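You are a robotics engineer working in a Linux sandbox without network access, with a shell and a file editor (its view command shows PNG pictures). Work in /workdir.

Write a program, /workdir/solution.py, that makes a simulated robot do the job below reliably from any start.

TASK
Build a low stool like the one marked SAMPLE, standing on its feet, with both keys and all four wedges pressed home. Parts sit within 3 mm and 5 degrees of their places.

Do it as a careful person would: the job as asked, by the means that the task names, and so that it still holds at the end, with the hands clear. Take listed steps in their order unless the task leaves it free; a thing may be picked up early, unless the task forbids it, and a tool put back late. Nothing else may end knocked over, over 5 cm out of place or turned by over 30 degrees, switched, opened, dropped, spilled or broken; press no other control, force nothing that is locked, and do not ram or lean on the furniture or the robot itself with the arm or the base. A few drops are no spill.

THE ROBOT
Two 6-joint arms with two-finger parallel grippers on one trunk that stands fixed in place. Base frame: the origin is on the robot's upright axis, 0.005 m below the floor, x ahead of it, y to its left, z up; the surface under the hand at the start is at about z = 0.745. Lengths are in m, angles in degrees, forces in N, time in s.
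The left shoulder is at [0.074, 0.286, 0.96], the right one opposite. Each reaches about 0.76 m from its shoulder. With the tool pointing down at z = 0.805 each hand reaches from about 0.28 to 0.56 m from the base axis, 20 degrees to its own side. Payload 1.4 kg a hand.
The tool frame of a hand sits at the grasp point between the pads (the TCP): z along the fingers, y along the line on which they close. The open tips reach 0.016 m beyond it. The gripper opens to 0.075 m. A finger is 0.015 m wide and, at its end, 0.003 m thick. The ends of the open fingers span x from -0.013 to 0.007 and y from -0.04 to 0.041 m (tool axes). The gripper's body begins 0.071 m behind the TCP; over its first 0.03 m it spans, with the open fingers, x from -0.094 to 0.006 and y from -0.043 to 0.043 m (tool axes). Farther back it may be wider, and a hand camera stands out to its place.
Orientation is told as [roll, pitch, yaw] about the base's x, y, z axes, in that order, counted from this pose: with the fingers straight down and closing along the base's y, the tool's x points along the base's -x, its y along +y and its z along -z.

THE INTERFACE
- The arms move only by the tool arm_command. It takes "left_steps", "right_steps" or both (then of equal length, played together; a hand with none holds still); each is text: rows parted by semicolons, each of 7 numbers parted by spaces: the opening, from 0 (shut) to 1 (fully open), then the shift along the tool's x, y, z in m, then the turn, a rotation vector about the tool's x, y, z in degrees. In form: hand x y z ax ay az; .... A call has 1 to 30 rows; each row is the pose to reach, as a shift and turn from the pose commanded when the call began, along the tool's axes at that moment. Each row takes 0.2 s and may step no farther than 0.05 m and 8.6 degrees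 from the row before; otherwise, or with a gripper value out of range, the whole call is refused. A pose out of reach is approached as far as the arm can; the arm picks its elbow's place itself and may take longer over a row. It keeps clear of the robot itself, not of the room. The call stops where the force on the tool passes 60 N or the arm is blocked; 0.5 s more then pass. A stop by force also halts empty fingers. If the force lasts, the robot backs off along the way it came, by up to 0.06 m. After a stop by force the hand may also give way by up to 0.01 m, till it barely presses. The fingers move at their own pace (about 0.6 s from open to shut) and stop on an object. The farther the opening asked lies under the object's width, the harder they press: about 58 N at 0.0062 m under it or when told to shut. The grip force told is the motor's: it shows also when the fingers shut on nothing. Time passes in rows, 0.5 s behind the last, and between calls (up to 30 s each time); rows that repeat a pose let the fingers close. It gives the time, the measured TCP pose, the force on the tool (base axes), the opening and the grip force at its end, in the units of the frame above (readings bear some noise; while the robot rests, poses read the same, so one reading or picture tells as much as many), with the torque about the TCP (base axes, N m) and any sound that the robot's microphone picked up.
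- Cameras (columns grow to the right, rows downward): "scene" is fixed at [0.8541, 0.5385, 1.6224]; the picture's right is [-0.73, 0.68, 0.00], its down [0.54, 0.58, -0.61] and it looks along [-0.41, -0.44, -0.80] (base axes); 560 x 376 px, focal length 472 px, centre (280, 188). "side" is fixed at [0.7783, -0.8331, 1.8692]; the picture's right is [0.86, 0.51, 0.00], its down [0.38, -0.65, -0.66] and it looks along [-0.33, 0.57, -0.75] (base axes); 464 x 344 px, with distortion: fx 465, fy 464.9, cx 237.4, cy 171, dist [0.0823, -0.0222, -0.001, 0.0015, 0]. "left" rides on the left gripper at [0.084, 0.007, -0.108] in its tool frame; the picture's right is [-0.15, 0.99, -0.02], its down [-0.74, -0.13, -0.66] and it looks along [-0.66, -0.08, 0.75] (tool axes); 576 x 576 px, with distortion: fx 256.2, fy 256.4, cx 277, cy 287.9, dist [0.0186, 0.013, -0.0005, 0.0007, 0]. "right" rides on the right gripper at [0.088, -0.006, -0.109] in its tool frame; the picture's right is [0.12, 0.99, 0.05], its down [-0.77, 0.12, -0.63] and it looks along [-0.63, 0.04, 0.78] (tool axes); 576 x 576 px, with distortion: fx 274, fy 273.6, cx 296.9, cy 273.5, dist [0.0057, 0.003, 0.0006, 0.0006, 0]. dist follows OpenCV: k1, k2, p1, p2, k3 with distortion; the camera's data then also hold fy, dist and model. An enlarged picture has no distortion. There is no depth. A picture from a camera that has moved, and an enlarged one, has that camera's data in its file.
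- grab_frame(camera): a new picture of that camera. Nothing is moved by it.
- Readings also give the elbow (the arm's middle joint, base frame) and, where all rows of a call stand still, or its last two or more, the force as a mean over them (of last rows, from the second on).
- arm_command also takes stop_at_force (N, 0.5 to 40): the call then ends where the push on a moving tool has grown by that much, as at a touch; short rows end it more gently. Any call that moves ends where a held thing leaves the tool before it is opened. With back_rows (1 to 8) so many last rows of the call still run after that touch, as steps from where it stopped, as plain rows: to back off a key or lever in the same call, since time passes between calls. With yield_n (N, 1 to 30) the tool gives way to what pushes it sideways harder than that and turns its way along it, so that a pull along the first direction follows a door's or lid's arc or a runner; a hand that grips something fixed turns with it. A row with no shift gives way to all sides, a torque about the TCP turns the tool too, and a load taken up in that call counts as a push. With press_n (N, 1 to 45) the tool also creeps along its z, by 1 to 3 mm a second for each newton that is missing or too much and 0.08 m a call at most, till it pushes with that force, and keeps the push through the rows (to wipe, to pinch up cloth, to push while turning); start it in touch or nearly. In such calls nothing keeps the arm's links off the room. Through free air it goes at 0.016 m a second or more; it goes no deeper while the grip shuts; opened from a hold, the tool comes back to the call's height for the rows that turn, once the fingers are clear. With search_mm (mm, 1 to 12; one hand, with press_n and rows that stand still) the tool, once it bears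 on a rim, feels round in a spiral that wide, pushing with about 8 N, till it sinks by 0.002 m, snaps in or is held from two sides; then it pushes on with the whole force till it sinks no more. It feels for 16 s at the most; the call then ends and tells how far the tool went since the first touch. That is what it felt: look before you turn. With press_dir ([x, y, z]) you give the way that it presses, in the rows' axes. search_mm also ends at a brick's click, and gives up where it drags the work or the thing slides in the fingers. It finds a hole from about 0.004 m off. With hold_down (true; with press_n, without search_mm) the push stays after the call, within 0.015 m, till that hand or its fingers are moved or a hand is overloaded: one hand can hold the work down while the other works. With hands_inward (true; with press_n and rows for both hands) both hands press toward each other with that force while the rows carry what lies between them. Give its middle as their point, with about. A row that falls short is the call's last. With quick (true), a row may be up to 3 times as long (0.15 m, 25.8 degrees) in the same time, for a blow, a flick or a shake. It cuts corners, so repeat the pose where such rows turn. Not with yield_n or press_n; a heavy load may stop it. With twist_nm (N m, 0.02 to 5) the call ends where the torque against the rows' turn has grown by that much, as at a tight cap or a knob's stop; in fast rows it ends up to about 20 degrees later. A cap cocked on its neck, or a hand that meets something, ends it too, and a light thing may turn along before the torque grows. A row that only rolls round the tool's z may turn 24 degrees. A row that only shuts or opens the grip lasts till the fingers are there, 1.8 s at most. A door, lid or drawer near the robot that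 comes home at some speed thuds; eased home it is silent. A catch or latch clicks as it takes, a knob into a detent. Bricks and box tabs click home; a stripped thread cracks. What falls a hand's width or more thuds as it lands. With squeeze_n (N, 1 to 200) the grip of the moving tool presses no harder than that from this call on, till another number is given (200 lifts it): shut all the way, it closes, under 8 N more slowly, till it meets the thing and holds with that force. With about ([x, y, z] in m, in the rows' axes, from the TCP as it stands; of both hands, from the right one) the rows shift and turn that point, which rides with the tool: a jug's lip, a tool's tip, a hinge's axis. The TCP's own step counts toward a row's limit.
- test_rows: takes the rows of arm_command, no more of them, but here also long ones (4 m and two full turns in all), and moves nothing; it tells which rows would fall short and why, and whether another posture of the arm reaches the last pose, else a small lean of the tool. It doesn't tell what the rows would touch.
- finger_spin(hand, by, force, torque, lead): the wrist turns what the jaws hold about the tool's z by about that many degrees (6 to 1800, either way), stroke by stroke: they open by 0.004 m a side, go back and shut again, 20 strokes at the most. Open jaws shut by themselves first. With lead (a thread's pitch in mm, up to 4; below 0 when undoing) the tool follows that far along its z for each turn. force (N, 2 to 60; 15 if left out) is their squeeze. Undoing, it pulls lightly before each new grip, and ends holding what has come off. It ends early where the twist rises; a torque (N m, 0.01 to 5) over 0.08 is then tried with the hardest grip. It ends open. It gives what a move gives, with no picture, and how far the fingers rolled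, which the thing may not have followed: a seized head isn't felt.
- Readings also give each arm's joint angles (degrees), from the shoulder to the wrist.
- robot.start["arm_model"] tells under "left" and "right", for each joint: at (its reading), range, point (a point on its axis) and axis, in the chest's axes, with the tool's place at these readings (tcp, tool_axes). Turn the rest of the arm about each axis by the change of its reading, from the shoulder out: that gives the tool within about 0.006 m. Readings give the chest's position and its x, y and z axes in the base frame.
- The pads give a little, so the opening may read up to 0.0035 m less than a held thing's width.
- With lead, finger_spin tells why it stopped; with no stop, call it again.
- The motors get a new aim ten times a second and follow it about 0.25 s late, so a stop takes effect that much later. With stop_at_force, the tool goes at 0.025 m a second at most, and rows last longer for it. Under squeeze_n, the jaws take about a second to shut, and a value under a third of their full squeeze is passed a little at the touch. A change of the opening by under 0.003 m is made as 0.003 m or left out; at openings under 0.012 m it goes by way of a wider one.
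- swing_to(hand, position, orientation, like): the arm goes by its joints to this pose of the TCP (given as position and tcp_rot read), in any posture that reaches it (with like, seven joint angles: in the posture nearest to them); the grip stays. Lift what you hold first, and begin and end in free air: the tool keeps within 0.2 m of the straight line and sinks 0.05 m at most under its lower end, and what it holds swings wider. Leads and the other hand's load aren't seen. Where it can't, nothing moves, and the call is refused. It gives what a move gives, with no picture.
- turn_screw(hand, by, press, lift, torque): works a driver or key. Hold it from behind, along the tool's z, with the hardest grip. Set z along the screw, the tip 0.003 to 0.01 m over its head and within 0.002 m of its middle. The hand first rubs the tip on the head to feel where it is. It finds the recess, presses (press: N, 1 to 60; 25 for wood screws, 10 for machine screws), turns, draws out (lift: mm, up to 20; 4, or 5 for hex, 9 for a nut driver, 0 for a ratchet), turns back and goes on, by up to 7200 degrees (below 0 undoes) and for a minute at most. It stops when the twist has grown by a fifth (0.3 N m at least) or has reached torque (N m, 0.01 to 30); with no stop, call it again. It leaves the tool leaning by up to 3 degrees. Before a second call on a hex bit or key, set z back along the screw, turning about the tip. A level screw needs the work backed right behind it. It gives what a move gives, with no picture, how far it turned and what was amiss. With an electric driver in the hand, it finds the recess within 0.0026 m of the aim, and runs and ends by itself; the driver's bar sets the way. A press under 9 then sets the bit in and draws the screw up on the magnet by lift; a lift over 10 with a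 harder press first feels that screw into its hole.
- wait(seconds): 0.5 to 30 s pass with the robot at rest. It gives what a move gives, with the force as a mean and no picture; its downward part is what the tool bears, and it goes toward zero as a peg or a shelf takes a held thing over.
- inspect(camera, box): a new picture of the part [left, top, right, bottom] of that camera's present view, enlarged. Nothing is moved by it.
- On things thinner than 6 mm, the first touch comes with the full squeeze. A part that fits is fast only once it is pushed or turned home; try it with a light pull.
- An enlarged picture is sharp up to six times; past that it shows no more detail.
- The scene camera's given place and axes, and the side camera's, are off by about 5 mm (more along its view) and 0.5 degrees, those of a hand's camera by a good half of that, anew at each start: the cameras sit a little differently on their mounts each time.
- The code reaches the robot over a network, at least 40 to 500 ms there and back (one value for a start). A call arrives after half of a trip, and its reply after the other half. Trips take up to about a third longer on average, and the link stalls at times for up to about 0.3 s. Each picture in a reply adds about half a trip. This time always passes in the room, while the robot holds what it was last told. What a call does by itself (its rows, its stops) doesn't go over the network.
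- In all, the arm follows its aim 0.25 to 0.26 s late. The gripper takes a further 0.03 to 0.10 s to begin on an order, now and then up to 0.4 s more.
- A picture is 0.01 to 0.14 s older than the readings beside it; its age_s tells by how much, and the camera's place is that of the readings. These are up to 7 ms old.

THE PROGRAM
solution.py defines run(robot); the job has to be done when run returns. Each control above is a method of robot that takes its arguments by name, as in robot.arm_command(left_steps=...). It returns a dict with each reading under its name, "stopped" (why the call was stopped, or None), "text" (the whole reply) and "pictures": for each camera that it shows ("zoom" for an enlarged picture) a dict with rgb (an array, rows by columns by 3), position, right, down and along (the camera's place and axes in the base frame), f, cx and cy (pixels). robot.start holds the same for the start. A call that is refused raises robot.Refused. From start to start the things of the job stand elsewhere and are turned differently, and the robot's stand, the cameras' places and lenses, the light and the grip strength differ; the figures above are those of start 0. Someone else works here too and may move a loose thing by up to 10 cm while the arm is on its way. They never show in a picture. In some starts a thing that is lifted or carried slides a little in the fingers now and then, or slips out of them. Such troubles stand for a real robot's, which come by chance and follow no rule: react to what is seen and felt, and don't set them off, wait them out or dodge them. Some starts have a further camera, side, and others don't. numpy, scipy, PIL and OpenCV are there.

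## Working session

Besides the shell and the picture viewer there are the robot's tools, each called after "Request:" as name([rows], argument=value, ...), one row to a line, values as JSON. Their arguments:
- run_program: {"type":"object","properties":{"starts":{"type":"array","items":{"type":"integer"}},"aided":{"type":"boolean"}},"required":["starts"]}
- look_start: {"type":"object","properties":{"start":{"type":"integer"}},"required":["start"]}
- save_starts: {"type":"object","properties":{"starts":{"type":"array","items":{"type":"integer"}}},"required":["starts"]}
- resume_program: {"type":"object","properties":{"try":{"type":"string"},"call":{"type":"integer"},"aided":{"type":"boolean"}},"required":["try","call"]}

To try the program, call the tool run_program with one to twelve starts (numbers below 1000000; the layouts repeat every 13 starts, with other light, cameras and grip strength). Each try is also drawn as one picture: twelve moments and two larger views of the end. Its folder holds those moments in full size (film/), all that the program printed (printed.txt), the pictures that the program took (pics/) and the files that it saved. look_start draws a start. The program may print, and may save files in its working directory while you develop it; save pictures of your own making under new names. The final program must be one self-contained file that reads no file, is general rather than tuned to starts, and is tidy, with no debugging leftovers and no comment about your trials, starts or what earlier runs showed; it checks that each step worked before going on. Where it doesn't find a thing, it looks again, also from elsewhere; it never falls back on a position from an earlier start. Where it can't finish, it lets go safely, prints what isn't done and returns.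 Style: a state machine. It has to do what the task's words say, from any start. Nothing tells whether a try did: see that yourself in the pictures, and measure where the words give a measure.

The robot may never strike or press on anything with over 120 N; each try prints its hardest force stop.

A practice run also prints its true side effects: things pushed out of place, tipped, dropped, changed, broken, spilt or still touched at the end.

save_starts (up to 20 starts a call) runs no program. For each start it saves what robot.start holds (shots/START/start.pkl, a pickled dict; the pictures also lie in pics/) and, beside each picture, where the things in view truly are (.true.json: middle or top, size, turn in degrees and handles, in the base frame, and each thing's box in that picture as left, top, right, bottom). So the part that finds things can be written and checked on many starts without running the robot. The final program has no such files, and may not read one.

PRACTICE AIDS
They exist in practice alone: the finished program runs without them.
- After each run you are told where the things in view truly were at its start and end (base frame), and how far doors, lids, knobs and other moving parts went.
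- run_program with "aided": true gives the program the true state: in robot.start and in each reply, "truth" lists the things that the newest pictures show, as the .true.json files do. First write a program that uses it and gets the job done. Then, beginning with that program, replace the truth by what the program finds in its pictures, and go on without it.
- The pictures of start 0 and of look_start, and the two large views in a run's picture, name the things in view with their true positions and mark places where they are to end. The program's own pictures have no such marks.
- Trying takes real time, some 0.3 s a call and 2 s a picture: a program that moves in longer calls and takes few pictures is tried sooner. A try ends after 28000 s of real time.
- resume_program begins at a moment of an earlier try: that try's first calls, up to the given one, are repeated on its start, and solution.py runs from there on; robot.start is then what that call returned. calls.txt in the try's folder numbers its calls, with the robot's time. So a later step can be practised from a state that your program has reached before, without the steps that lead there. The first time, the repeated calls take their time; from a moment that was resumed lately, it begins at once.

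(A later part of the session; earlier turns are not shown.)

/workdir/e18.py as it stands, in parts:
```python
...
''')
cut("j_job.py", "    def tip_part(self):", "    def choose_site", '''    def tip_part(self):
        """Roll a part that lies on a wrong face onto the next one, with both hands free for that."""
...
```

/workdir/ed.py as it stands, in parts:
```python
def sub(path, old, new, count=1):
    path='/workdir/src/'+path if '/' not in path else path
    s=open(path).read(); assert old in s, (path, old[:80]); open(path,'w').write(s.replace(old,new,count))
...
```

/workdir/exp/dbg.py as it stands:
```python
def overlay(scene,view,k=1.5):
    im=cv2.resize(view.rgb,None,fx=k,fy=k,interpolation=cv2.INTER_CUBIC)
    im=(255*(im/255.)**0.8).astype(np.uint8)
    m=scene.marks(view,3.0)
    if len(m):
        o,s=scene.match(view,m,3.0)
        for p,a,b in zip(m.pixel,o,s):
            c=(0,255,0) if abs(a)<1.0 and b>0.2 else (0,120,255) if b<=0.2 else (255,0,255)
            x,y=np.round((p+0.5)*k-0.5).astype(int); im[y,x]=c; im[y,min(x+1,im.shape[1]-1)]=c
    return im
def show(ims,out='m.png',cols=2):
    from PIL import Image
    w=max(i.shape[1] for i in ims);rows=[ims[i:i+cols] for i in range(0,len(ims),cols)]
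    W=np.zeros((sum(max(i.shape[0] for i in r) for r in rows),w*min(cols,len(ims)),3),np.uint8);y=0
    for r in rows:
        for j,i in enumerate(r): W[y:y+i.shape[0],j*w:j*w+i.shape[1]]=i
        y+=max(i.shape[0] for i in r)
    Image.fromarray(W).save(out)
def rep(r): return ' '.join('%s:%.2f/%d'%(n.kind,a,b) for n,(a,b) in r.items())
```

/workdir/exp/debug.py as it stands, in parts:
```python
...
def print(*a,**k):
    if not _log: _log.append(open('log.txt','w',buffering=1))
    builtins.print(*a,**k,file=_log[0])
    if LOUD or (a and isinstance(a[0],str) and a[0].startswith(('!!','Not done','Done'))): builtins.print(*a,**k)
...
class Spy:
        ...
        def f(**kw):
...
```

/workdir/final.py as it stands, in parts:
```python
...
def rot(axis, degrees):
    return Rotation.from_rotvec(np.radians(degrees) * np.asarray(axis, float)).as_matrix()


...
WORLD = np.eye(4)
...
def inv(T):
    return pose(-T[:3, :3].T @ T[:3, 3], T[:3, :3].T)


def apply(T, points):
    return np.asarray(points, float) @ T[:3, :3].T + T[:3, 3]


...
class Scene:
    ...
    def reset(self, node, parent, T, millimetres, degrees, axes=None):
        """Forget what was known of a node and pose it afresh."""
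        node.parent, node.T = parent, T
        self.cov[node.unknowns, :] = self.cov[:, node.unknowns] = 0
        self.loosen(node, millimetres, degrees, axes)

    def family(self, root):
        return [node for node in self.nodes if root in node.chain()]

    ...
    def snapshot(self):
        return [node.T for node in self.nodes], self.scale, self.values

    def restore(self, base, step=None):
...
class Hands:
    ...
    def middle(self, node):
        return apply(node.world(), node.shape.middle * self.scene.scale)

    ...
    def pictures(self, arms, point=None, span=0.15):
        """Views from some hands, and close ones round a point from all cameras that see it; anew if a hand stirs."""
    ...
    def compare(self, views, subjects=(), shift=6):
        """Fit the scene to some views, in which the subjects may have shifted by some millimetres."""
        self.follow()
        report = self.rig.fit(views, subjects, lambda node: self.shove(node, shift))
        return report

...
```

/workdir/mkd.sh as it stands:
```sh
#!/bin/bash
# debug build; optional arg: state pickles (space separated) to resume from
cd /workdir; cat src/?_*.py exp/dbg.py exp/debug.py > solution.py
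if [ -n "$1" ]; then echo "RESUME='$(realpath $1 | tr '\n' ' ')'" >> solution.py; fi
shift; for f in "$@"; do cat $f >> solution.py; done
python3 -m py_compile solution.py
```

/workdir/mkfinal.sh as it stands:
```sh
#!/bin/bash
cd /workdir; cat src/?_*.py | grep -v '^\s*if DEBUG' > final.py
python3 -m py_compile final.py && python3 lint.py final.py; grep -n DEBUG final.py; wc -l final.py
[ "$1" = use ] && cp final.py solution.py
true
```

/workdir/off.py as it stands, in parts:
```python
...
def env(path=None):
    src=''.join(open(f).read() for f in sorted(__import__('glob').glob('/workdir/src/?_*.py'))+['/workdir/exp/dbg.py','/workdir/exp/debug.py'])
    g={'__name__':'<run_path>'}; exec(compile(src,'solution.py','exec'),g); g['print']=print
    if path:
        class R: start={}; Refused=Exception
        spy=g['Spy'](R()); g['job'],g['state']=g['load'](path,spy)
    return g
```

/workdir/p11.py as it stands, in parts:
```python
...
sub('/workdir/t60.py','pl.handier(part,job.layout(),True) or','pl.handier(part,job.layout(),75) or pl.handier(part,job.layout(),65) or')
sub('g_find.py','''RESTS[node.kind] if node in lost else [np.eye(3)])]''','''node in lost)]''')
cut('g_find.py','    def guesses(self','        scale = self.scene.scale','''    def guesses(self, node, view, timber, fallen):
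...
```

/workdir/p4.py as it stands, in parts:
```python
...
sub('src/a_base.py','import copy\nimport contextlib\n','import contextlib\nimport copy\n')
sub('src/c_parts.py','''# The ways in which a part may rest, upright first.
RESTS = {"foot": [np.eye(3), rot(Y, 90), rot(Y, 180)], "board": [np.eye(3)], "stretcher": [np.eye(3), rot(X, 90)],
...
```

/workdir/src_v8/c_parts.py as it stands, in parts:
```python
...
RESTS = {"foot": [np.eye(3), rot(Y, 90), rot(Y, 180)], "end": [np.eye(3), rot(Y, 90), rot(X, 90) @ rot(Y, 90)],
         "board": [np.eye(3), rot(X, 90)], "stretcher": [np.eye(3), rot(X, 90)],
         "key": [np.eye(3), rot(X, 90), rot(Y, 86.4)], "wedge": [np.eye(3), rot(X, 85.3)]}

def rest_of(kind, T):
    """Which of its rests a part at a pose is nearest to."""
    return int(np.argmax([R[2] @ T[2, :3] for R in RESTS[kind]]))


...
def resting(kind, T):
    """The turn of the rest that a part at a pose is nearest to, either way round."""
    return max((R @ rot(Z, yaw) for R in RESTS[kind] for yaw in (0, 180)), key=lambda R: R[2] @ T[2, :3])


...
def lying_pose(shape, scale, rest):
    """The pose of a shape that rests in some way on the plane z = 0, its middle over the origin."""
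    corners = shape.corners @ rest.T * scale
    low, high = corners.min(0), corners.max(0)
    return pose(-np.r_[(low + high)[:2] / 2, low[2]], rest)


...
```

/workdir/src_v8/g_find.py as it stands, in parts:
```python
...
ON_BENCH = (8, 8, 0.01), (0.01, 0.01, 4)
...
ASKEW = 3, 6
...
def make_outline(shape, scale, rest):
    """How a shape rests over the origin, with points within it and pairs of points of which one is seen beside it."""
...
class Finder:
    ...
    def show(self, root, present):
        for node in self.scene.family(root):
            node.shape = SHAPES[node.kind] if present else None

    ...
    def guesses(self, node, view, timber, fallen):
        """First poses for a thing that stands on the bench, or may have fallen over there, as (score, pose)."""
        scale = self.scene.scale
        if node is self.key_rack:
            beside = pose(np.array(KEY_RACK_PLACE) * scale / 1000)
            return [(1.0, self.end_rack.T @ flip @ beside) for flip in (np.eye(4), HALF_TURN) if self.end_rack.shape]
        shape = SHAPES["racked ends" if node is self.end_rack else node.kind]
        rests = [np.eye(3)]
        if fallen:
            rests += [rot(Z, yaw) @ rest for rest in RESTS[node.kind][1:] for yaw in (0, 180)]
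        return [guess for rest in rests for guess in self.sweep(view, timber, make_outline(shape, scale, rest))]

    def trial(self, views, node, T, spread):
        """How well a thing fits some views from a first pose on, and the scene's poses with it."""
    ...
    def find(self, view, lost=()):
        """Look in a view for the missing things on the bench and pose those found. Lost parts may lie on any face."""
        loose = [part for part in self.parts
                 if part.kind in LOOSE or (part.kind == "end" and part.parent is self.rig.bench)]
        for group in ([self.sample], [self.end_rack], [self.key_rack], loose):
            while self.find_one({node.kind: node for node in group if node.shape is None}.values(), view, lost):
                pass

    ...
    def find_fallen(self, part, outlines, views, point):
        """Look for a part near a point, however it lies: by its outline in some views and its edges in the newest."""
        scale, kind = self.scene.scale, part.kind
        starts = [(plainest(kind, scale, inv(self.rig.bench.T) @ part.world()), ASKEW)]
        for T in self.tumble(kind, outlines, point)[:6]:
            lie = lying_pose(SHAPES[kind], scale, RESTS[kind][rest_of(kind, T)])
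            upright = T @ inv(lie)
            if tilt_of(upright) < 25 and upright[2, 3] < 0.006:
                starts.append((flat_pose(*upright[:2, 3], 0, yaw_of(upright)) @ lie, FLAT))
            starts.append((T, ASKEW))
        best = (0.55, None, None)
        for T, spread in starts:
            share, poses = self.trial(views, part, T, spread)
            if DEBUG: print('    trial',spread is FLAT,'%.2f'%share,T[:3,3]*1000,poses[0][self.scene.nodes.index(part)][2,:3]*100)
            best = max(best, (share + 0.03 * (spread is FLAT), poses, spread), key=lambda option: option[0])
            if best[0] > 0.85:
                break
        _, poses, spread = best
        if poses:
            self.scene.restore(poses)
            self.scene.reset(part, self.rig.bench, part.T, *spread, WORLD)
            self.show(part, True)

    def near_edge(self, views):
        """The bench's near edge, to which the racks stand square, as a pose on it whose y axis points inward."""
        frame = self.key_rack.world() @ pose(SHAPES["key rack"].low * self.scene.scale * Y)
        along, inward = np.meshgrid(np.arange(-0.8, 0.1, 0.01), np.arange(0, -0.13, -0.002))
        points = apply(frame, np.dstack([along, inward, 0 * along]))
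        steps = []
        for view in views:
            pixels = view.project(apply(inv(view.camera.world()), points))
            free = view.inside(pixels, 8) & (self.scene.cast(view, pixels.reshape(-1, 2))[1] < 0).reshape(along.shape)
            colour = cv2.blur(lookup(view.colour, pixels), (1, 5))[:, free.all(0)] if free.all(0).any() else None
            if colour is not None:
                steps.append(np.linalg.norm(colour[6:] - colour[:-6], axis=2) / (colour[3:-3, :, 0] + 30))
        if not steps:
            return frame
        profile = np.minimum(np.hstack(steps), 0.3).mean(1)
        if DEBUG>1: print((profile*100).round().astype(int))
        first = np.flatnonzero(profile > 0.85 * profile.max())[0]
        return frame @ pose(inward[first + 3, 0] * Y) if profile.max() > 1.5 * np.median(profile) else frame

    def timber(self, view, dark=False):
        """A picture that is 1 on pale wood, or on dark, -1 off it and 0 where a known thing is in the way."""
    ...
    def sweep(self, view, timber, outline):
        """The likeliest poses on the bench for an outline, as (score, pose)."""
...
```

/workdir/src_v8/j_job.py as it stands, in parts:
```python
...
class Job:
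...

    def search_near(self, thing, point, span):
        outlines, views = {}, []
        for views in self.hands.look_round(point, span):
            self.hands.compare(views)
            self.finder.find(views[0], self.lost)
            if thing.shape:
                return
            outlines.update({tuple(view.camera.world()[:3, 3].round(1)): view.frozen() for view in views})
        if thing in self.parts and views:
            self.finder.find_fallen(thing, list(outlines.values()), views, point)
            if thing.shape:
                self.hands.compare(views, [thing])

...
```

```bash
cd /workdir && cat > /tmp/e.py <<'EOF'
from ed import sub
sub('g_find.py','''        rests = [np.eye(3)]
        if fallen:
            rests += [rot(Z, yaw) @ rest for rest in RESTS[node.kind][1:] for yaw in (0, 180)]
        return''','''        rests = all_rests(node.kind) if fallen else [np.eye(3)]
        return''')
sub('c_parts.py','''def rest_of(kind, T):''','''def all_rests(kind):
    """The turns of a part that stands upright, or lies on another face either way round."""
    return [np.eye(3)] + [rot(Z, yaw) @ rest for rest in RESTS[kind][1:] for yaw in (0, 180)]


def rest_of(kind, T):''')
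sub('g_find.py','''            starts.append((T, ASKEW))
        best = (0.55, None, None)
''','''            starts.append((T, ASKEW))
        self.adopt(part, views, starts)

    def confirm(self, part, views):
        """Tell by close views on which face a part lies, if on any; from afar that is easily mistaken."""
        shape, scale = part.shape, self.scene.scale
        spot = part.T @ inv(lying_pose(shape, scale, resting(part.kind, part.T)))
        self.show(part, False)
        self.adopt(part, views, [(spot @ lying_pose(shape, scale, rest), ON_BENCH) for rest in all_rests(part.kind)])

    def adopt(self, part, views, starts):
        """Pose a missing part by the best of some first poses with their spreads, if that suits some views."""
        best = (0.55, None, None)
''')
sub('j_job.py','''        for view in views:
            finder.find(view, self.lost)
''','''        for view in views:
            self.spot(view)
''')
sub('j_job.py','''            self.finder.find(views[0], self.lost)
''','''            self.spot(views[0])
''')
sub('j_job.py','''    def search_near(self, thing, point, span):''','''    def spot(self, view):
        """Look for the missing things in a view, and closely at each lost part that turns up on its own."""
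        hands, sought = self.hands, [part for part in self.lost if part.shape is None]
        self.finder.find(view, self.lost)
        for part in [part for part in sought if part.shape and len(self.scene.family(part)) == 1]:
            views = hands.pictures([], hands.middle(part), 3 * part.shape.radius)
            if views:
                self.finder.confirm(part, views)
                hands.compare(views)

    def search_near(self, thing, point, span):''')
EOF
PYTHONPATH=$PYTHONPATH:. python3 /tmp/e.py; ./mkfinal.sh
cat > t71.py <<'EOF'
import off,numpy as np,sys,time
for p in sys.argv[1:]:
    g=off.env('runs/%s/rests.pkl'%p); globals().update({k:v for k,v in g.items() if not k.startswith('__')})
    job=g['job']; rig=job.rig; f=job.finder; sc=job.scene; g['DEBUG']=0
    print('==',p)
    for part,views in job.close.items():
        T0=part.T; snap,cov=sc.snapshot(),sc.cov.copy(); shape=part.shape; out=[]
        for view in job.far[:2]:
            f.show(part,False); timber=f.timber(view)
            for rest in all_rests(part.kind):
                gs=f.sweep(view,timber,make_outline(shape,sc.scale,rest))
                if not gs: out.append('-'); continue
                s,poses=f.trial([view],part,gs[0][1],ON_BENCH)
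                sc.restore(poses); sc.reset(part,rig.bench,part.T,*ON_BENCH,WORLD); f.show(part,True)
                f.confirm(part,views)
                out.append('%.2f>'%s+('none' if part.shape is None else '%d/%.0fmm'%(rest_of(part.kind,part.T),1000*np.linalg.norm(apply(part.T,shape.middle*sc.scale)-apply(T0,shape.middle*sc.scale)))))
                sc.restore(snap); sc.cov=cov.copy(); f.show(part,False)
            out.append('|')
        f.show(part,True); print(part.kind,rest_of(part.kind,T0),T0[:2,3]*1000,' '.join(out))
EOF
python3 t71.py 073_start62
```

```text
3247 final.py
== 073_start62
board 0 [548.6 449.6] 0.85>0/0mm 0.66>none 0.53>none | 0.82>0/0mm 0.60>none 0.59>none |
board 0 [334.3 473.8] 0.76>0/0mm 0.26>none 0.26>0/1mm | 0.83>0/0mm 0.44>0/1mm 0.55>none |
stretcher 0 [676.9 -45.7] 0.85>0/1mm 0.33>0/1mm 0.33>0/1mm | 0.83>0/0mm 0.73>0/1mm 0.73>0/1mm |
foot 0 [610.5 611.5] 0.51>0/0mm 0.62>2/9mm 0.50>0/0mm 0.57>0/0mm 0.57>0/0mm | 0.60>0/0mm 0.62>2/26mm 0.51>none 0.58>0/0mm 0.58>0/0mm |
foot 0 [408.1  88.2] 0.81>0/0mm 0.47>0/0mm 0.52>0/0mm 0.75>0/0mm 0.75>0/0mm | 0.80>0/0mm 0.66>0/0mm 0.37>0/0mm 0.70>0/0mm 0.70>0/0mm |
```

```bash
cd /workdir && cat > /tmp/e.py <<'EOF'
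from ed import sub
sub('g_find.py','''        shape, scale = part.shape, self.scene.scale
        spot = part.T @ inv(lying_pose(shape, scale, resting(part.kind, part.T)))
        self.show(part, False)
        self.adopt(part, views, [(spot @ lying_pose(shape, scale, rest), ON_BENCH) for rest in all_rests(part.kind)])
''','''        self.show(part, False)
        guesses = [guess for view in views[-2:] for guess in self.guesses(part, view, self.timber(view), True)]
        guesses.sort(key=lambda guess: (rest_of(part.kind, guess[1]), -guess[0]))
        self.adopt(part, views, [(T, ON_BENCH) for _, T in guesses] + [(part.T, ON_BENCH)])
''')
sub('g_find.py','''        rests = all_rests(node.kind) if fallen else [np.eye(3)]
        return''','''        rests = [np.eye(3)]
        if fallen:
            rests += [rot(Z, yaw) @ rest for rest in RESTS[node.kind][1:] for yaw in (0, 180)]
        return''')
sub('c_parts.py','''def all_rests(kind):
    """The turns of a part that stands upright, or lies on another face either way round."""
    return [np.eye(3)] + [rot(Z, yaw) @ rest for rest in RESTS[kind][1:] for yaw in (0, 180)]


def rest_of(kind, T):''','''def rest_of(kind, T):''')
EOF
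PYTHONPATH=$PYTHONPATH:. python3 /tmp/e.py; sed -i 's/for rest in all_rests(part.kind):/for rest in [np.eye(3)]+[rot(Z,y)@r for r in RESTS[part.kind][1:] for y in (0,180)]:/; s/                f.confirm(part,views)/                t=time.time(); f.confirm(part,views); t=time.time()-t/; s/.  .\.join(out))$/XX/' t71.py; sed -i "s/' '.join(out))/' '.join(out),'%.1fs'%t)/" t71.py; python3 t71.py 073_start62
```

```text
== 073_start62
board 0 [548.6 449.6] 0.85>0/0mm 0.66>0/0mm 0.53>0/0mm | 0.82>0/0mm 0.60>0/0mm 0.59>0/0mm | 1.7s
board 0 [334.3 473.8] 0.76>0/1mm 0.26>0/0mm 0.26>0/0mm | 0.83>0/1mm 0.44>0/1mm 0.55>0/2mm | 1.7s
stretcher 0 [676.9 -45.7] 0.85>0/1mm 0.33>0/1mm 0.33>0/1mm | 0.83>0/1mm 0.73>0/1mm 0.73>0/1mm | 0.7s
foot 0 [610.5 611.5] 0.51>0/1mm 0.62>0/1mm 0.50>0/0mm 0.57>0/1mm 0.57>0/1mm | 0.60>0/1mm 0.62>0/1mm 0.51>0/1mm 0.58>0/1mm 0.58>0/1mm | 0.4s
foot 0 [408.1  88.2] 0.81>0/0mm 0.47>0/0mm 0.52>0/0mm 0.75>0/0mm 0.75>0/0mm | 0.80>0/0mm 0.66>0/0mm 0.37>0/0mm 0.70>0/0mm 0.70>0/0mm | 0.5s
```

```bash
cd /workdir && cat > /tmp/e.py <<'EOF'
from ed import sub
sub('j_job.py','''        for part in [part for part in sought if part.shape and len(self.scene.family(part)) == 1]:
            views = hands.pictures([], hands.middle(part), 3 * part.shape.radius)
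            if views:
                self.finder.confirm(part, views)
                hands.compare(views)
''','''        for part in sought:
            if part.shape and part.parent is self.rig.bench and self.scene.family(part) == [part]:
                views = hands.pictures([], hands.middle(part), 3 * part.shape.radius) or [view]
                self.finder.confirm(part, views)
                hands.compare(views)
''')
EOF
PYTHONPATH=$PYTHONPATH:. python3 /tmp/e.py; ./mkfinal.sh; ls -d runs/06[0-9]*; grep -h "found.*turned" runs/0[3-6]*/log.txt /dev/null -H | awk '$7>40' | cut -c1-140 | head -40
```

```text
3244 final.py
runs/060_start56
runs/061_start56
runs/062_start56
runs/063_start56
runs/064_start56
runs/065_start37
runs/066_start3
runs/067_start6
runs/068_start8
runs/069_start59
runs/069_start60
runs/041_start12/log.txt:!! found key moved 40 turned 96 up [   0. -100.    0.] low -0 [606]
runs/044_start15/log.txt:!! found wedge moved 276 turned 107 up [ -0.  -99.7   8.2] low 0 [720]
runs/045_start15/log.txt:!! found board moved 684 turned 55 up [ -0.   0. 100.] low -0 [799]
runs/045_start15/log.txt:!! found wedge moved 44 turned 106 up [ -0.4   0.1 100. ] low 7 [849]
runs/046_start0/log.txt:!! found end moved 107 turned 116 up [-100.    0.    0.] low 0 [129]
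runs/046_start3/log.txt:!! found stretcher moved 94 turned 43 up [  0.   0. 100.] low -0 [178]
runs/046_start3/log.txt:!! found stretcher moved 30 turned 90 up [  -0.  -100.    -0.4] low 0 [215]
runs/046_start6/log.txt:!! found foot moved 13 turned 97 up [100.  -0.  -0.] low 0 [110]
runs/046_start8/log.txt:!! found end moved 119 turned 95 up [  -0. -100.   -0.] low 0 [319]
runs/047_start37/log.txt:!! found stretcher moved 59 turned 93 up [  0.  100.   -0.8] low -0 [175]
runs/048_start37/log.txt:!! found stretcher moved 27 turned 93 up [   0. -100.   -0.] low -0 [158]
runs/048_start37/log.txt:!! found stretcher moved 95 turned 70 up [ -0. 100.   0.] low 0 [187]
runs/049_start37/log.txt:!! found stretcher moved 28 turned 93 up [  -0. -100.   -0.] low -0 [158]
runs/049_start37/log.txt:!! found stretcher moved 16 turned 90 up [  0. 100.  -0.] low -0 [190]
runs/049_start37/log.txt:!! found stretcher moved 13 turned 90 up [  0. 100.   0.] low 0 [222]
runs/049_start37/log.txt:!! found stretcher moved 15 turned 90 up [  0. 100.  -0.] low -0 [273]
runs/049_start37/log.txt:!! found stretcher moved 14 turned 90 up [  0. 100.   0.] low 0 [304]
runs/050_start6/log.txt:!! found foot moved 13 turned 97 up [100.   0.   0.] low 0 [95]
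runs/051_start0/log.txt:!! found end moved 195 turned 118 up [100.  -0.   0.] low -0 [114]
runs/052_start37/log.txt:!! found stretcher moved 28 turned 93 up [  -0. -100.   -0.] low -0 [158]
runs/052_start37/log.txt:!! found stretcher moved 51 turned 90 up [   0. -100.    0.] low -0 [190]
runs/052_start37/log.txt:!! found stretcher moved 12 turned 90 up [  0. 100.  -0.] low -0 [222]
runs/052_start37/log.txt:!! found stretcher moved 13 turned 90 up [  0. 100.  -0.] low -0 [254]
runs/052_start37/log.txt:!! found stretcher moved 48 turned 90 up [  -0. -100.    0.] low 0 [286]
runs/052_start37/log.txt:!! found stretcher moved 51 turned 90 up [   0. -100.   -0.] low 0 [355]
runs/053_start0/log.txt:!! found end moved 107 turned 116 up [-100.   -0.    0.] low -0 [114]
runs/054_start37/log.txt:!! found stretcher moved 28 turned 93 up [  -0. -100.   -0.] low -0 [158]
runs/054_start37/log.txt:!! found stretcher moved 172 turned 115 up [   0. -100.   -0.] low -0 [185]
runs/055_start3/log.txt:!! found stretcher moved 108 turned 97 up [  -0. -100.   -0.] low -0 [173]
runs/056_start8/log.txt:!! found end moved 119 turned 95 up [  -0. -100.   -0.] low -0 [219]
runs/059_start53/log.txt:!! found wedge moved 19 turned 86 up [ 0.5 99.7  7.2] low 21 [789]
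runs/059_start56/log.txt:!! found foot moved 52 turned 91 up [-100.    0.   -0.] low -0 [121]
runs/059_start56/log.txt:!! found stretcher moved 39 turned 90 up [  -0. -100.   -0.] low -0 [233]
runs/059_start56/log.txt:!! found stretcher moved 16 turned 90 up [ -0. 100.  -0.] low -0 [267]
runs/059_start56/log.txt:!! found stretcher moved 16 turned 90 up [  0. 100.  -0.] low -0 [323]
runs/059_start56/log.txt:!! found stretcher moved 19 turned 90 up [  0. 100.  -0.] low -0 [356]
runs/059_start56/log.txt:!! found stretcher moved 58 turned 90 up [  -0. -100.    0.] low -0 [390]
runs/059_start56/log.txt:!! found stretcher moved 15 turned 90 up [  0. 100.   0.] low -0 [444]
runs/060_start56/log.txt:!! found stretcher moved 12 turned 90 up [  0. 100.  -0.] low -0 [272]
runs/060_start56/log.txt:!! found stretcher moved 33 turned 176 up [ -0. 100.   0.] low -0 [294]
```

```bash
cd /workdir && cat > cases.txt <<'EOF'
0 travel 0.5;1 travel 0.6
0 travel 0.3;1 travel 0.4
3 travel 0.5
2 travel 0.6
0 lift 1.0;1 travel 0.7;3 travel 0.3
1 travel 0.5;4 travel 0.7
EOF
./mkd.sh "" exp/inject.py
```

```text
(no output)
```

Request:
run_program(starts=[62,67,73,74,75,76], aided=true)

```text
start 62: the program ran to its end; ended at 282 s after 197 calls; force stops 0; side effects: none; picture: runs/074_start62/film.png
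truly, at the start (base frame, m): stool stretcher middle [0.677, -0.047, 0.77], turned -178.0 degrees; stool end middle [0.603, -0.165, 0.822], turned -83.0 degrees; stool foot middle [0.488, 0.077, 0.76], turned 97.0 degrees; seat board middle [0.437, 0.258, 0.758], turned 31.0 degrees; tusk key middle [0.476, -0.21, 0.783], turned -83.0 degrees; stool end middle [0.612, -0.24, 0.822], turned -83.0 degrees; stool foot middle [0.543, 0.604, 0.76], turned 161.0 degrees; seat board middle [0.549, 0.447, 0.758], turned -156.0 degrees; tusk key middle [0.483, -0.266, 0.783], turned -83.0 degrees; tenon wedge middle [0.42, -0.172, 0.774], turned -83.0 degrees; tenon wedge middle [0.425, -0.217, 0.774], turned -83.0 degrees; tenon wedge middle [0.43, -0.262, 0.774], turned -83.0 degrees; tenon wedge middle [0.436, -0.306, 0.774], turned -83.0 degrees
truly, at the end (base frame, m): stool stretcher middle [0.677, -0.047, 0.77], turned -178.0 degrees; stool end middle [0.603, -0.165, 0.822], turned -83.0 degrees; stool foot middle [0.409, 0.087, 0.76], turned 100.0 degrees; seat board middle [0.335, 0.47, 0.758], turned 94.0 degrees; tusk key middle [0.476, -0.21, 0.783], turned -83.0 degrees; stool end middle [0.612, -0.24, 0.822], turned -83.0 degrees; stool foot middle [0.442, -0.086, 0.76], turned 100.0 degrees; seat board middle [0.549, 0.447, 0.758], turned -156.0 degrees; tusk key middle [0.483, -0.266, 0.783], turned -83.0 degrees; tenon wedge middle [0.42, -0.172, 0.774], turned -83.0 degrees; tenon wedge middle [0.425, -0.217, 0.774], turned -83.0 degrees; tenon wedge middle [0.43, -0.262, 0.774], turned -83.0 degrees; tenon wedge middle [0.436, -0.306, 0.774], turned -83.0 degrees
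!! CASE 0 travel 0.5;1 travel 0.6
!! INJECT 0 foot travel 0.5 height 44 [58]
!! [60] injected ['clear_site', 'move', 'carry'] ['foot']
!! lost foot [63]
!! found foot moved 0 turned 0 up [ -0.  -0. 100.] low 0 [77]
!! INJECT 1 foot travel 0.6 height 82 [105]
!! [107] injected ['clear_site', 'move', 'carry'] ['foot']
!! lost foot [110]
!! found foot moved 43 turned 179 up [  -0.    0. -100.] low -0 [124]
!! [145] the foot isn't where it should be ['tip_part', 'move', 'fetch'] []
!! lost foot [149]
!! found foot moved 88 turned 4 up [-100.   -0.    0.] low 0 [160]
!! recovered [197]

start 67: the program ran to its end; ended at 611 s after 415 calls; force stops 0; side effects: none; picture: runs/074_start67/film.png
truly, at the start (base frame, m): stool stretcher middle [0.605, 0.14, 0.758], turned -99.0 degrees; stool end middle [0.622, -0.1, 0.81], turned -83.0 degrees; stool foot middle [0.477, 0.062, 0.748], turned 9.0 degrees; seat board middle [0.53, 0.407, 0.746], turned 35.0 degrees; tusk key middle [0.495, -0.144, 0.771], turned -83.0 degrees; stool end middle [0.631, -0.173, 0.81], turned -83.0 degrees; stool foot middle [0.385, 0.656, 0.748], turned -111.0 degrees; seat board middle [0.493, 0.553, 0.746], turned 12.0 degrees; tusk key middle [0.501, -0.2, 0.771], turned -83.0 degrees; tenon wedge middle [0.439, -0.107, 0.761], turned -83.0 degrees; tenon wedge middle [0.444, -0.152, 0.761], turned -83.0 degrees; tenon wedge middle [0.45, -0.196, 0.761], turned -83.0 degrees; tenon wedge middle [0.455, -0.24, 0.761], turned -83.0 degrees
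truly, at the end (base frame, m): stool stretcher middle [0.442, 0.058, 0.809], turned -80.0 degrees; stool end middle [0.426, 0.145, 0.811], turned -80.0 degrees; stool foot middle [0.426, 0.145, 0.748], turned 100.0 degrees; seat board middle [0.53, 0.407, 0.746], turned 35.0 degrees; tusk key middle [0.495, -0.144, 0.771], turned -83.0 degrees; stool end middle [0.457, -0.028, 0.811], turned -80.0 degrees; stool foot middle [0.457, -0.028, 0.748], turned -80.0 degrees; seat board middle [0.493, 0.553, 0.746], turned 12.0 degrees; tusk key middle [0.501, -0.2, 0.771], turned -83.0 degrees; tenon wedge middle [0.439, -0.107, 0.761], turned -83.0 degrees; tenon wedge middle [0.444, -0.152, 0.761], turned -83.0 degrees; tenon wedge middle [0.45, -0.196, 0.761], turned -83.0 degrees; tenon wedge middle [0.455, -0.24, 0.761], turned -83.0 degrees
!! CASE 3 travel 0.5
!! INJECT 3 stretcher travel 0.5 height 54 [164]
!! [166] injected ['fit_stretcher', 'carry', 'go'] ['end', 'stretcher']
!! lost stretcher [175]
!! found stretcher moved 26 turned 86 up [  8.5 -98.6  14.6] low 0 [200]
!! [225] the stretcher isn't where it should be ['tip_part', 'move', 'watch'] []
!! lost stretcher [230]
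!! found stretcher moved 19 turned 90 up [ -0. 100.   0.] low -0 [241]
!! recovered [415]

start 73: the program ran to its end; ended at 667 s after 401 calls; force stops 0; side effects: none; picture: runs/074_start73/film.png
truly, at the start (base frame, m): stool stretcher middle [0.503, 0.099, 0.756], turned 1.0 degrees; stool end middle [0.613, -0.252, 0.808], turned -86.0 degrees; stool foot middle [0.543, -0.023, 0.747], turned -147.0 degrees; seat board middle [0.621, 0.526, 0.744], turned -153.0 degrees; tusk key middle [0.484, -0.29, 0.769], turned -86.0 degrees; stool end middle [0.618, -0.327, 0.808], turned -86.0 degrees; stool foot middle [0.437, 0.168, 0.747], turned 99.0 degrees; seat board middle [0.496, 0.314, 0.744], turned -145.0 degrees; tusk key middle [0.487, -0.346, 0.769], turned -86.0 degrees; tenon wedge middle [0.429, -0.25, 0.76], turned -86.0 degrees; tenon wedge middle [0.432, -0.295, 0.76], turned -86.0 degrees; tenon wedge middle [0.435, -0.339, 0.76], turned -86.0 degrees; tenon wedge middle [0.439, -0.384, 0.76], turned -86.0 degrees
truly, at the end (base frame, m): stool stretcher middle [0.443, -0.026, 0.808], turned 90.0 degrees; stool end middle [0.442, -0.115, 0.81], turned 90.0 degrees; stool foot middle [0.443, 0.062, 0.747], turned -90.0 degrees; seat board middle [0.621, 0.526, 0.744], turned -153.0 degrees; tusk key middle [0.484, -0.29, 0.769], turned -86.0 degrees; stool end middle [0.443, 0.062, 0.81], turned -90.0 degrees; stool foot middle [0.442, -0.115, 0.747], turned 90.0 degrees; seat board middle [0.496, 0.314, 0.744], turned -145.0 degrees; tusk key middle [0.487, -0.346, 0.769], turned -86.0 degrees; tenon wedge middle [0.429, -0.25, 0.76], turned -86.0 degrees; tenon wedge middle [0.432, -0.295, 0.76], turned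 -86.0 degrees; tenon wedge middle [0.435, -0.339, 0.76], turned -86.0 degrees; tenon wedge middle [0.439, -0.384, 0.76], turned -86.0 degrees
!! CASE 2 travel 0.6
!! INJECT 2 end travel 0.6 height 77 [97]
!! [99] injected ['set_end', 'carry', 'go'] ['end']
!! lost end [104]
!! found end moved 95 turned 91 up [  0. 100.   0.] low 0 [116]
!! [133] the end isn't where it should be ['tip_part', 'move', 'watch'] []
!! lost end [137]
!! found end moved 36 turned 33 up [-100.    0.   -0.] low -0 [147]
!! [194] the stretcher isn't where it should be ['fetch_part', 'fetch', 'take'] ['end']
!! lost stretcher [202]
!! found stretcher moved 61 turned 1 up [ -0.  -0. 100.] low -0 [212]
!! recovered [401]

start 74: the program ran to its end; ended at 951 s after 568 calls; force stops 0; side effects: none; picture: runs/074_start74/film.png
truly, at the start (base frame, m): stool stretcher middle [0.499, -0.057, 0.756], turned 94.0 degrees; stool end middle [0.617, -0.261, 0.808], turned -86.0 degrees; stool foot middle [0.632, 0.052, 0.746], turned -91.0 degrees; seat board middle [0.513, 0.24, 0.743], turned 12.0 degrees; tusk key middle [0.488, -0.298, 0.769], turned -86.0 degrees; stool end middle [0.622, -0.336, 0.808], turned -86.0 degrees; stool foot middle [0.519, 0.443, 0.746], turned -89.0 degrees; seat board middle [0.504, 0.338, 0.743], turned 0.0 degrees; tusk key middle [0.492, -0.355, 0.769], turned -86.0 degrees; tenon wedge middle [0.433, -0.258, 0.759], turned -86.0 degrees; tenon wedge middle [0.436, -0.303, 0.759], turned -86.0 degrees; tenon wedge middle [0.439, -0.348, 0.759], turned -86.0 degrees; tenon wedge middle [0.442, -0.393, 0.759], turned -86.0 degrees
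truly, at the end (base frame, m): stool stretcher middle [0.443, -0.048, 0.808], turned 90.0 degrees; stool end middle [0.444, 0.042, 0.81], turned -90.0 degrees; stool foot middle [0.442, -0.137, 0.746], turned 90.0 degrees; seat board middle [0.513, 0.24, 0.743], turned 12.0 degrees; tusk key middle [0.488, -0.298, 0.769], turned -86.0 degrees; stool end middle [0.442, -0.137, 0.81], turned -90.0 degrees; stool foot middle [0.444, 0.041, 0.746], turned -90.0 degrees; seat board middle [0.504, 0.338, 0.743], turned 0.0 degrees; tusk key middle [0.492, -0.355, 0.769], turned -86.0 degrees; tenon wedge middle [0.433, -0.258, 0.759], turned -86.0 degrees; tenon wedge middle [0.436, -0.303, 0.759], turned -86.0 degrees; tenon wedge middle [0.439, -0.348, 0.759], turned -86.0 degrees; tenon wedge middle [0.442, -0.393, 0.759], turned -86.0 degrees
!! CASE 0 lift 1.0;1 travel 0.7;3 travel 0.3
!! INJECT 0 foot lift 1.0 height 41 [59]
!! [61] injected ['clear_site', 'move', 'fetch'] ['foot']
!! lost foot [64]
!! found foot moved 3 turned 2 up [  0.  -0. 100.] low -0 [77]
!! INJECT 1 foot travel 0.7 height 81 [108]
!! [110] injected ['clear_site', 'move', 'carry'] ['foot']
!! lost foot [113]
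!! found foot moved 38 turned 93 up [100.  -0.   0.] low 0 [127]
!! [145] the foot isn't where it should be ['tip_part', 'move', 'watch'] []
!! lost foot [149]
!! found foot moved 29 turned 91 up [-100.   -0.    0.] low 0 [159]
!! [177] the foot isn't where it should be ['tip_part', 'move', 'watch'] []
!! lost foot [181]
!! found foot moved 35 turned 91 up [-100.   -0.    0.] low -0 [191]
!! [226] the foot isn't where it should be ['tip_part', 'move', 'watch'] []
!! lost foot [231]
!! found foot moved 30 turned 22 up [ -0.  -0. 100.] low -0 [241]
!! INJECT 3 stretcher travel 0.3 height 194 [312]
!! [314] injected ['fit_stretcher', 'carry', 'go'] ['end', 'stretcher']
!! lost stretcher [322]
!! found stretcher moved 40 turned 98 up [   0. -100.    0.] low -0 [332]
!! [356] the stretcher isn't where it should be ['tip_part', 'move', 'watch'] []
!! lost stretcher [360]
!! found stretcher moved 49 turned 90 up [   0. -100.   -0.] low -0 [370]
!! [387] the stretcher isn't where it should be ['tip_part', 'move', 'watch'] []
!! lost stretcher [391]
!! found stretcher moved 12 turned 90 up [ -0. 100.   0.] low -0 [402]
!! [420] the stretcher isn't where it should be ['tip_part', 'move', 'watch'] []
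!! lost stretcher [424]
!! found stretcher moved 47 turned 90 up [   0. -100.    0.] low 0 [434]
!! recovered [568]

start 75: the program ran to its end; ended at 261 s after 191 calls; force stops 0; side effects: none; picture: runs/074_start75/film.png
truly, at the start (base frame, m): stool stretcher middle [0.677, -0.047, 0.77], turned -178.0 degrees; stool end middle [0.603, -0.165, 0.822], turned -83.0 degrees; stool foot middle [0.488, 0.077, 0.76], turned 97.0 degrees; seat board middle [0.437, 0.258, 0.758], turned 31.0 degrees; tusk key middle [0.476, -0.21, 0.783], turned -83.0 degrees; stool end middle [0.612, -0.24, 0.822], turned -83.0 degrees; stool foot middle [0.543, 0.604, 0.76], turned 161.0 degrees; seat board middle [0.549, 0.447, 0.758], turned -156.0 degrees; tusk key middle [0.483, -0.266, 0.783], turned -83.0 degrees; tenon wedge middle [0.42, -0.172, 0.774], turned -83.0 degrees; tenon wedge middle [0.425, -0.217, 0.774], turned -83.0 degrees; tenon wedge middle [0.43, -0.262, 0.774], turned -83.0 degrees; tenon wedge middle [0.436, -0.306, 0.774], turned -83.0 degrees
truly, at the end (base frame, m): stool stretcher middle [0.677, -0.047, 0.77], turned -178.0 degrees; stool end middle [0.603, -0.165, 0.822], turned -83.0 degrees; stool foot middle [0.409, 0.088, 0.76], turned 101.0 degrees; seat board middle [0.334, 0.473, 0.758], turned 95.0 degrees; tusk key middle [0.476, -0.21, 0.783], turned -83.0 degrees; stool end middle [0.612, -0.24, 0.822], turned -83.0 degrees; stool foot middle [0.441, -0.087, 0.76], turned 100.0 degrees; seat board middle [0.549, 0.447, 0.758], turned -156.0 degrees; tusk key middle [0.483, -0.266, 0.783], turned -83.0 degrees; tenon wedge middle [0.42, -0.172, 0.774], turned -83.0 degrees; tenon wedge middle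 [0.425, -0.217, 0.774], turned -83.0 degrees; tenon wedge middle [0.43, -0.262, 0.774], turned -83.0 degrees; tenon wedge middle [0.436, -0.306, 0.774], turned -83.0 degrees
!! CASE 0 travel 0.3;1 travel 0.4
!! [52] the foot isn't where it should be ['clear_site', 'move', 'fetch'] []
!! lost foot [56]
!! found foot moved 52 turned 1 up [  0.   0. 100.] low 0 [67]
!! INJECT 0 foot travel 0.3 height 42 [78]
!! [80] injected ['clear_site', 'move', 'carry'] ['foot']
!! lost foot [83]
!! found foot moved 2 turned 0 up [ -0.   0. 100.] low -0 [97]
!! INJECT 1 foot travel 0.4 height 79 [126]
!! [128] injected ['clear_site', 'move', 'carry'] ['foot']
!! lost foot [131]
!! found foot moved 2 turned 2 up [ -0.   0. 100.] low -0 [145]
!! [154] stopped in row 5 (left hand): the held thing left the tool; the commanded pose is now the  ['clear_site', 'move', 'fetch'] ['foot']
!! lost foot [157]
!! found foot moved 4 turned 0 up [ -0.   0. 100.] low -0 [171]
!! recovered [191]

start 76: the program ran to its end; ended at 707 s after 368 calls; force stops 0; side effects: none; picture: runs/074_start76/film.png
truly, at the start (base frame, m): stool stretcher middle [0.477, -0.211, 0.766], turned 86.0 degrees; stool end middle [0.511, -0.432, 0.82], turned -99.0 degrees; stool foot middle [0.599, -0.16, 0.757], turned -30.0 degrees; seat board middle [0.527, 0.081, 0.754], turned -23.0 degrees; tusk key middle [0.377, -0.44, 0.78], turned -99.0 degrees; stool end middle [0.499, -0.508, 0.82], turned -99.0 degrees; stool foot middle [0.63, 0.293, 0.757], turned -147.0 degrees; seat board middle [0.537, 0.191, 0.754], turned -14.0 degrees; tusk key middle [0.368, -0.498, 0.78], turned -99.0 degrees; tenon wedge middle [0.331, -0.387, 0.77], turned -99.0 degrees; tenon wedge middle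 [0.324, -0.433, 0.77], turned -99.0 degrees; tenon wedge middle [0.317, -0.479, 0.77], turned -99.0 degrees; tenon wedge middle [0.31, -0.525, 0.77], turned -99.0 degrees
truly, at the end (base frame, m): stool stretcher middle [0.397, -0.164, 0.82], turned 80.0 degrees; stool end middle [0.413, -0.073, 0.822], turned -100.0 degrees; stool foot middle [0.381, -0.254, 0.757], turned -100.0 degrees; seat board middle [0.527, 0.081, 0.754], turned -23.0 degrees; tusk key middle [0.377, -0.44, 0.78], turned -99.0 degrees; stool end middle [0.381, -0.254, 0.822], turned 80.0 degrees; stool foot middle [0.413, -0.074, 0.757], turned -100.0 degrees; seat board middle [0.537, 0.191, 0.754], turned -14.0 degrees; tusk key middle [0.368, -0.498, 0.78], turned -99.0 degrees; tenon wedge middle [0.331, -0.387, 0.77], turned -99.0 degrees; tenon wedge middle [0.324, -0.433, 0.77], turned -99.0 degrees; tenon wedge middle [0.317, -0.479, 0.77], turned -99.0 degrees; tenon wedge middle [0.31, -0.525, 0.77], turned -99.0 degrees
!! CASE 1 travel 0.5;4 travel 0.7
!! [34] the stretcher isn't where it should be ['clear_site', 'move', 'fetch'] []
!! lost stretcher [39]
!! found stretcher moved 87 turned 0 up [ -0.  -0. 100.] low -0 [50]
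!! INJECT 1 foot travel 0.5 height 45 [99]
!! [101] injected ['clear_site', 'move', 'carry'] ['foot']
!! lost foot [106]
!! found foot moved 7 turned 4 up [ -0.  -0. 100.] low -0 [117]
!! INJECT 4 end travel 0.7 height 95 [237]
!! [239] injected ['set_end', 'carry', 'go'] ['end', 'end']
!! lost end [246]
!! found end moved 206 turned 128 up [-98.7 -14.6  -6.4] low 0 [284]
!! recovered [368]
```

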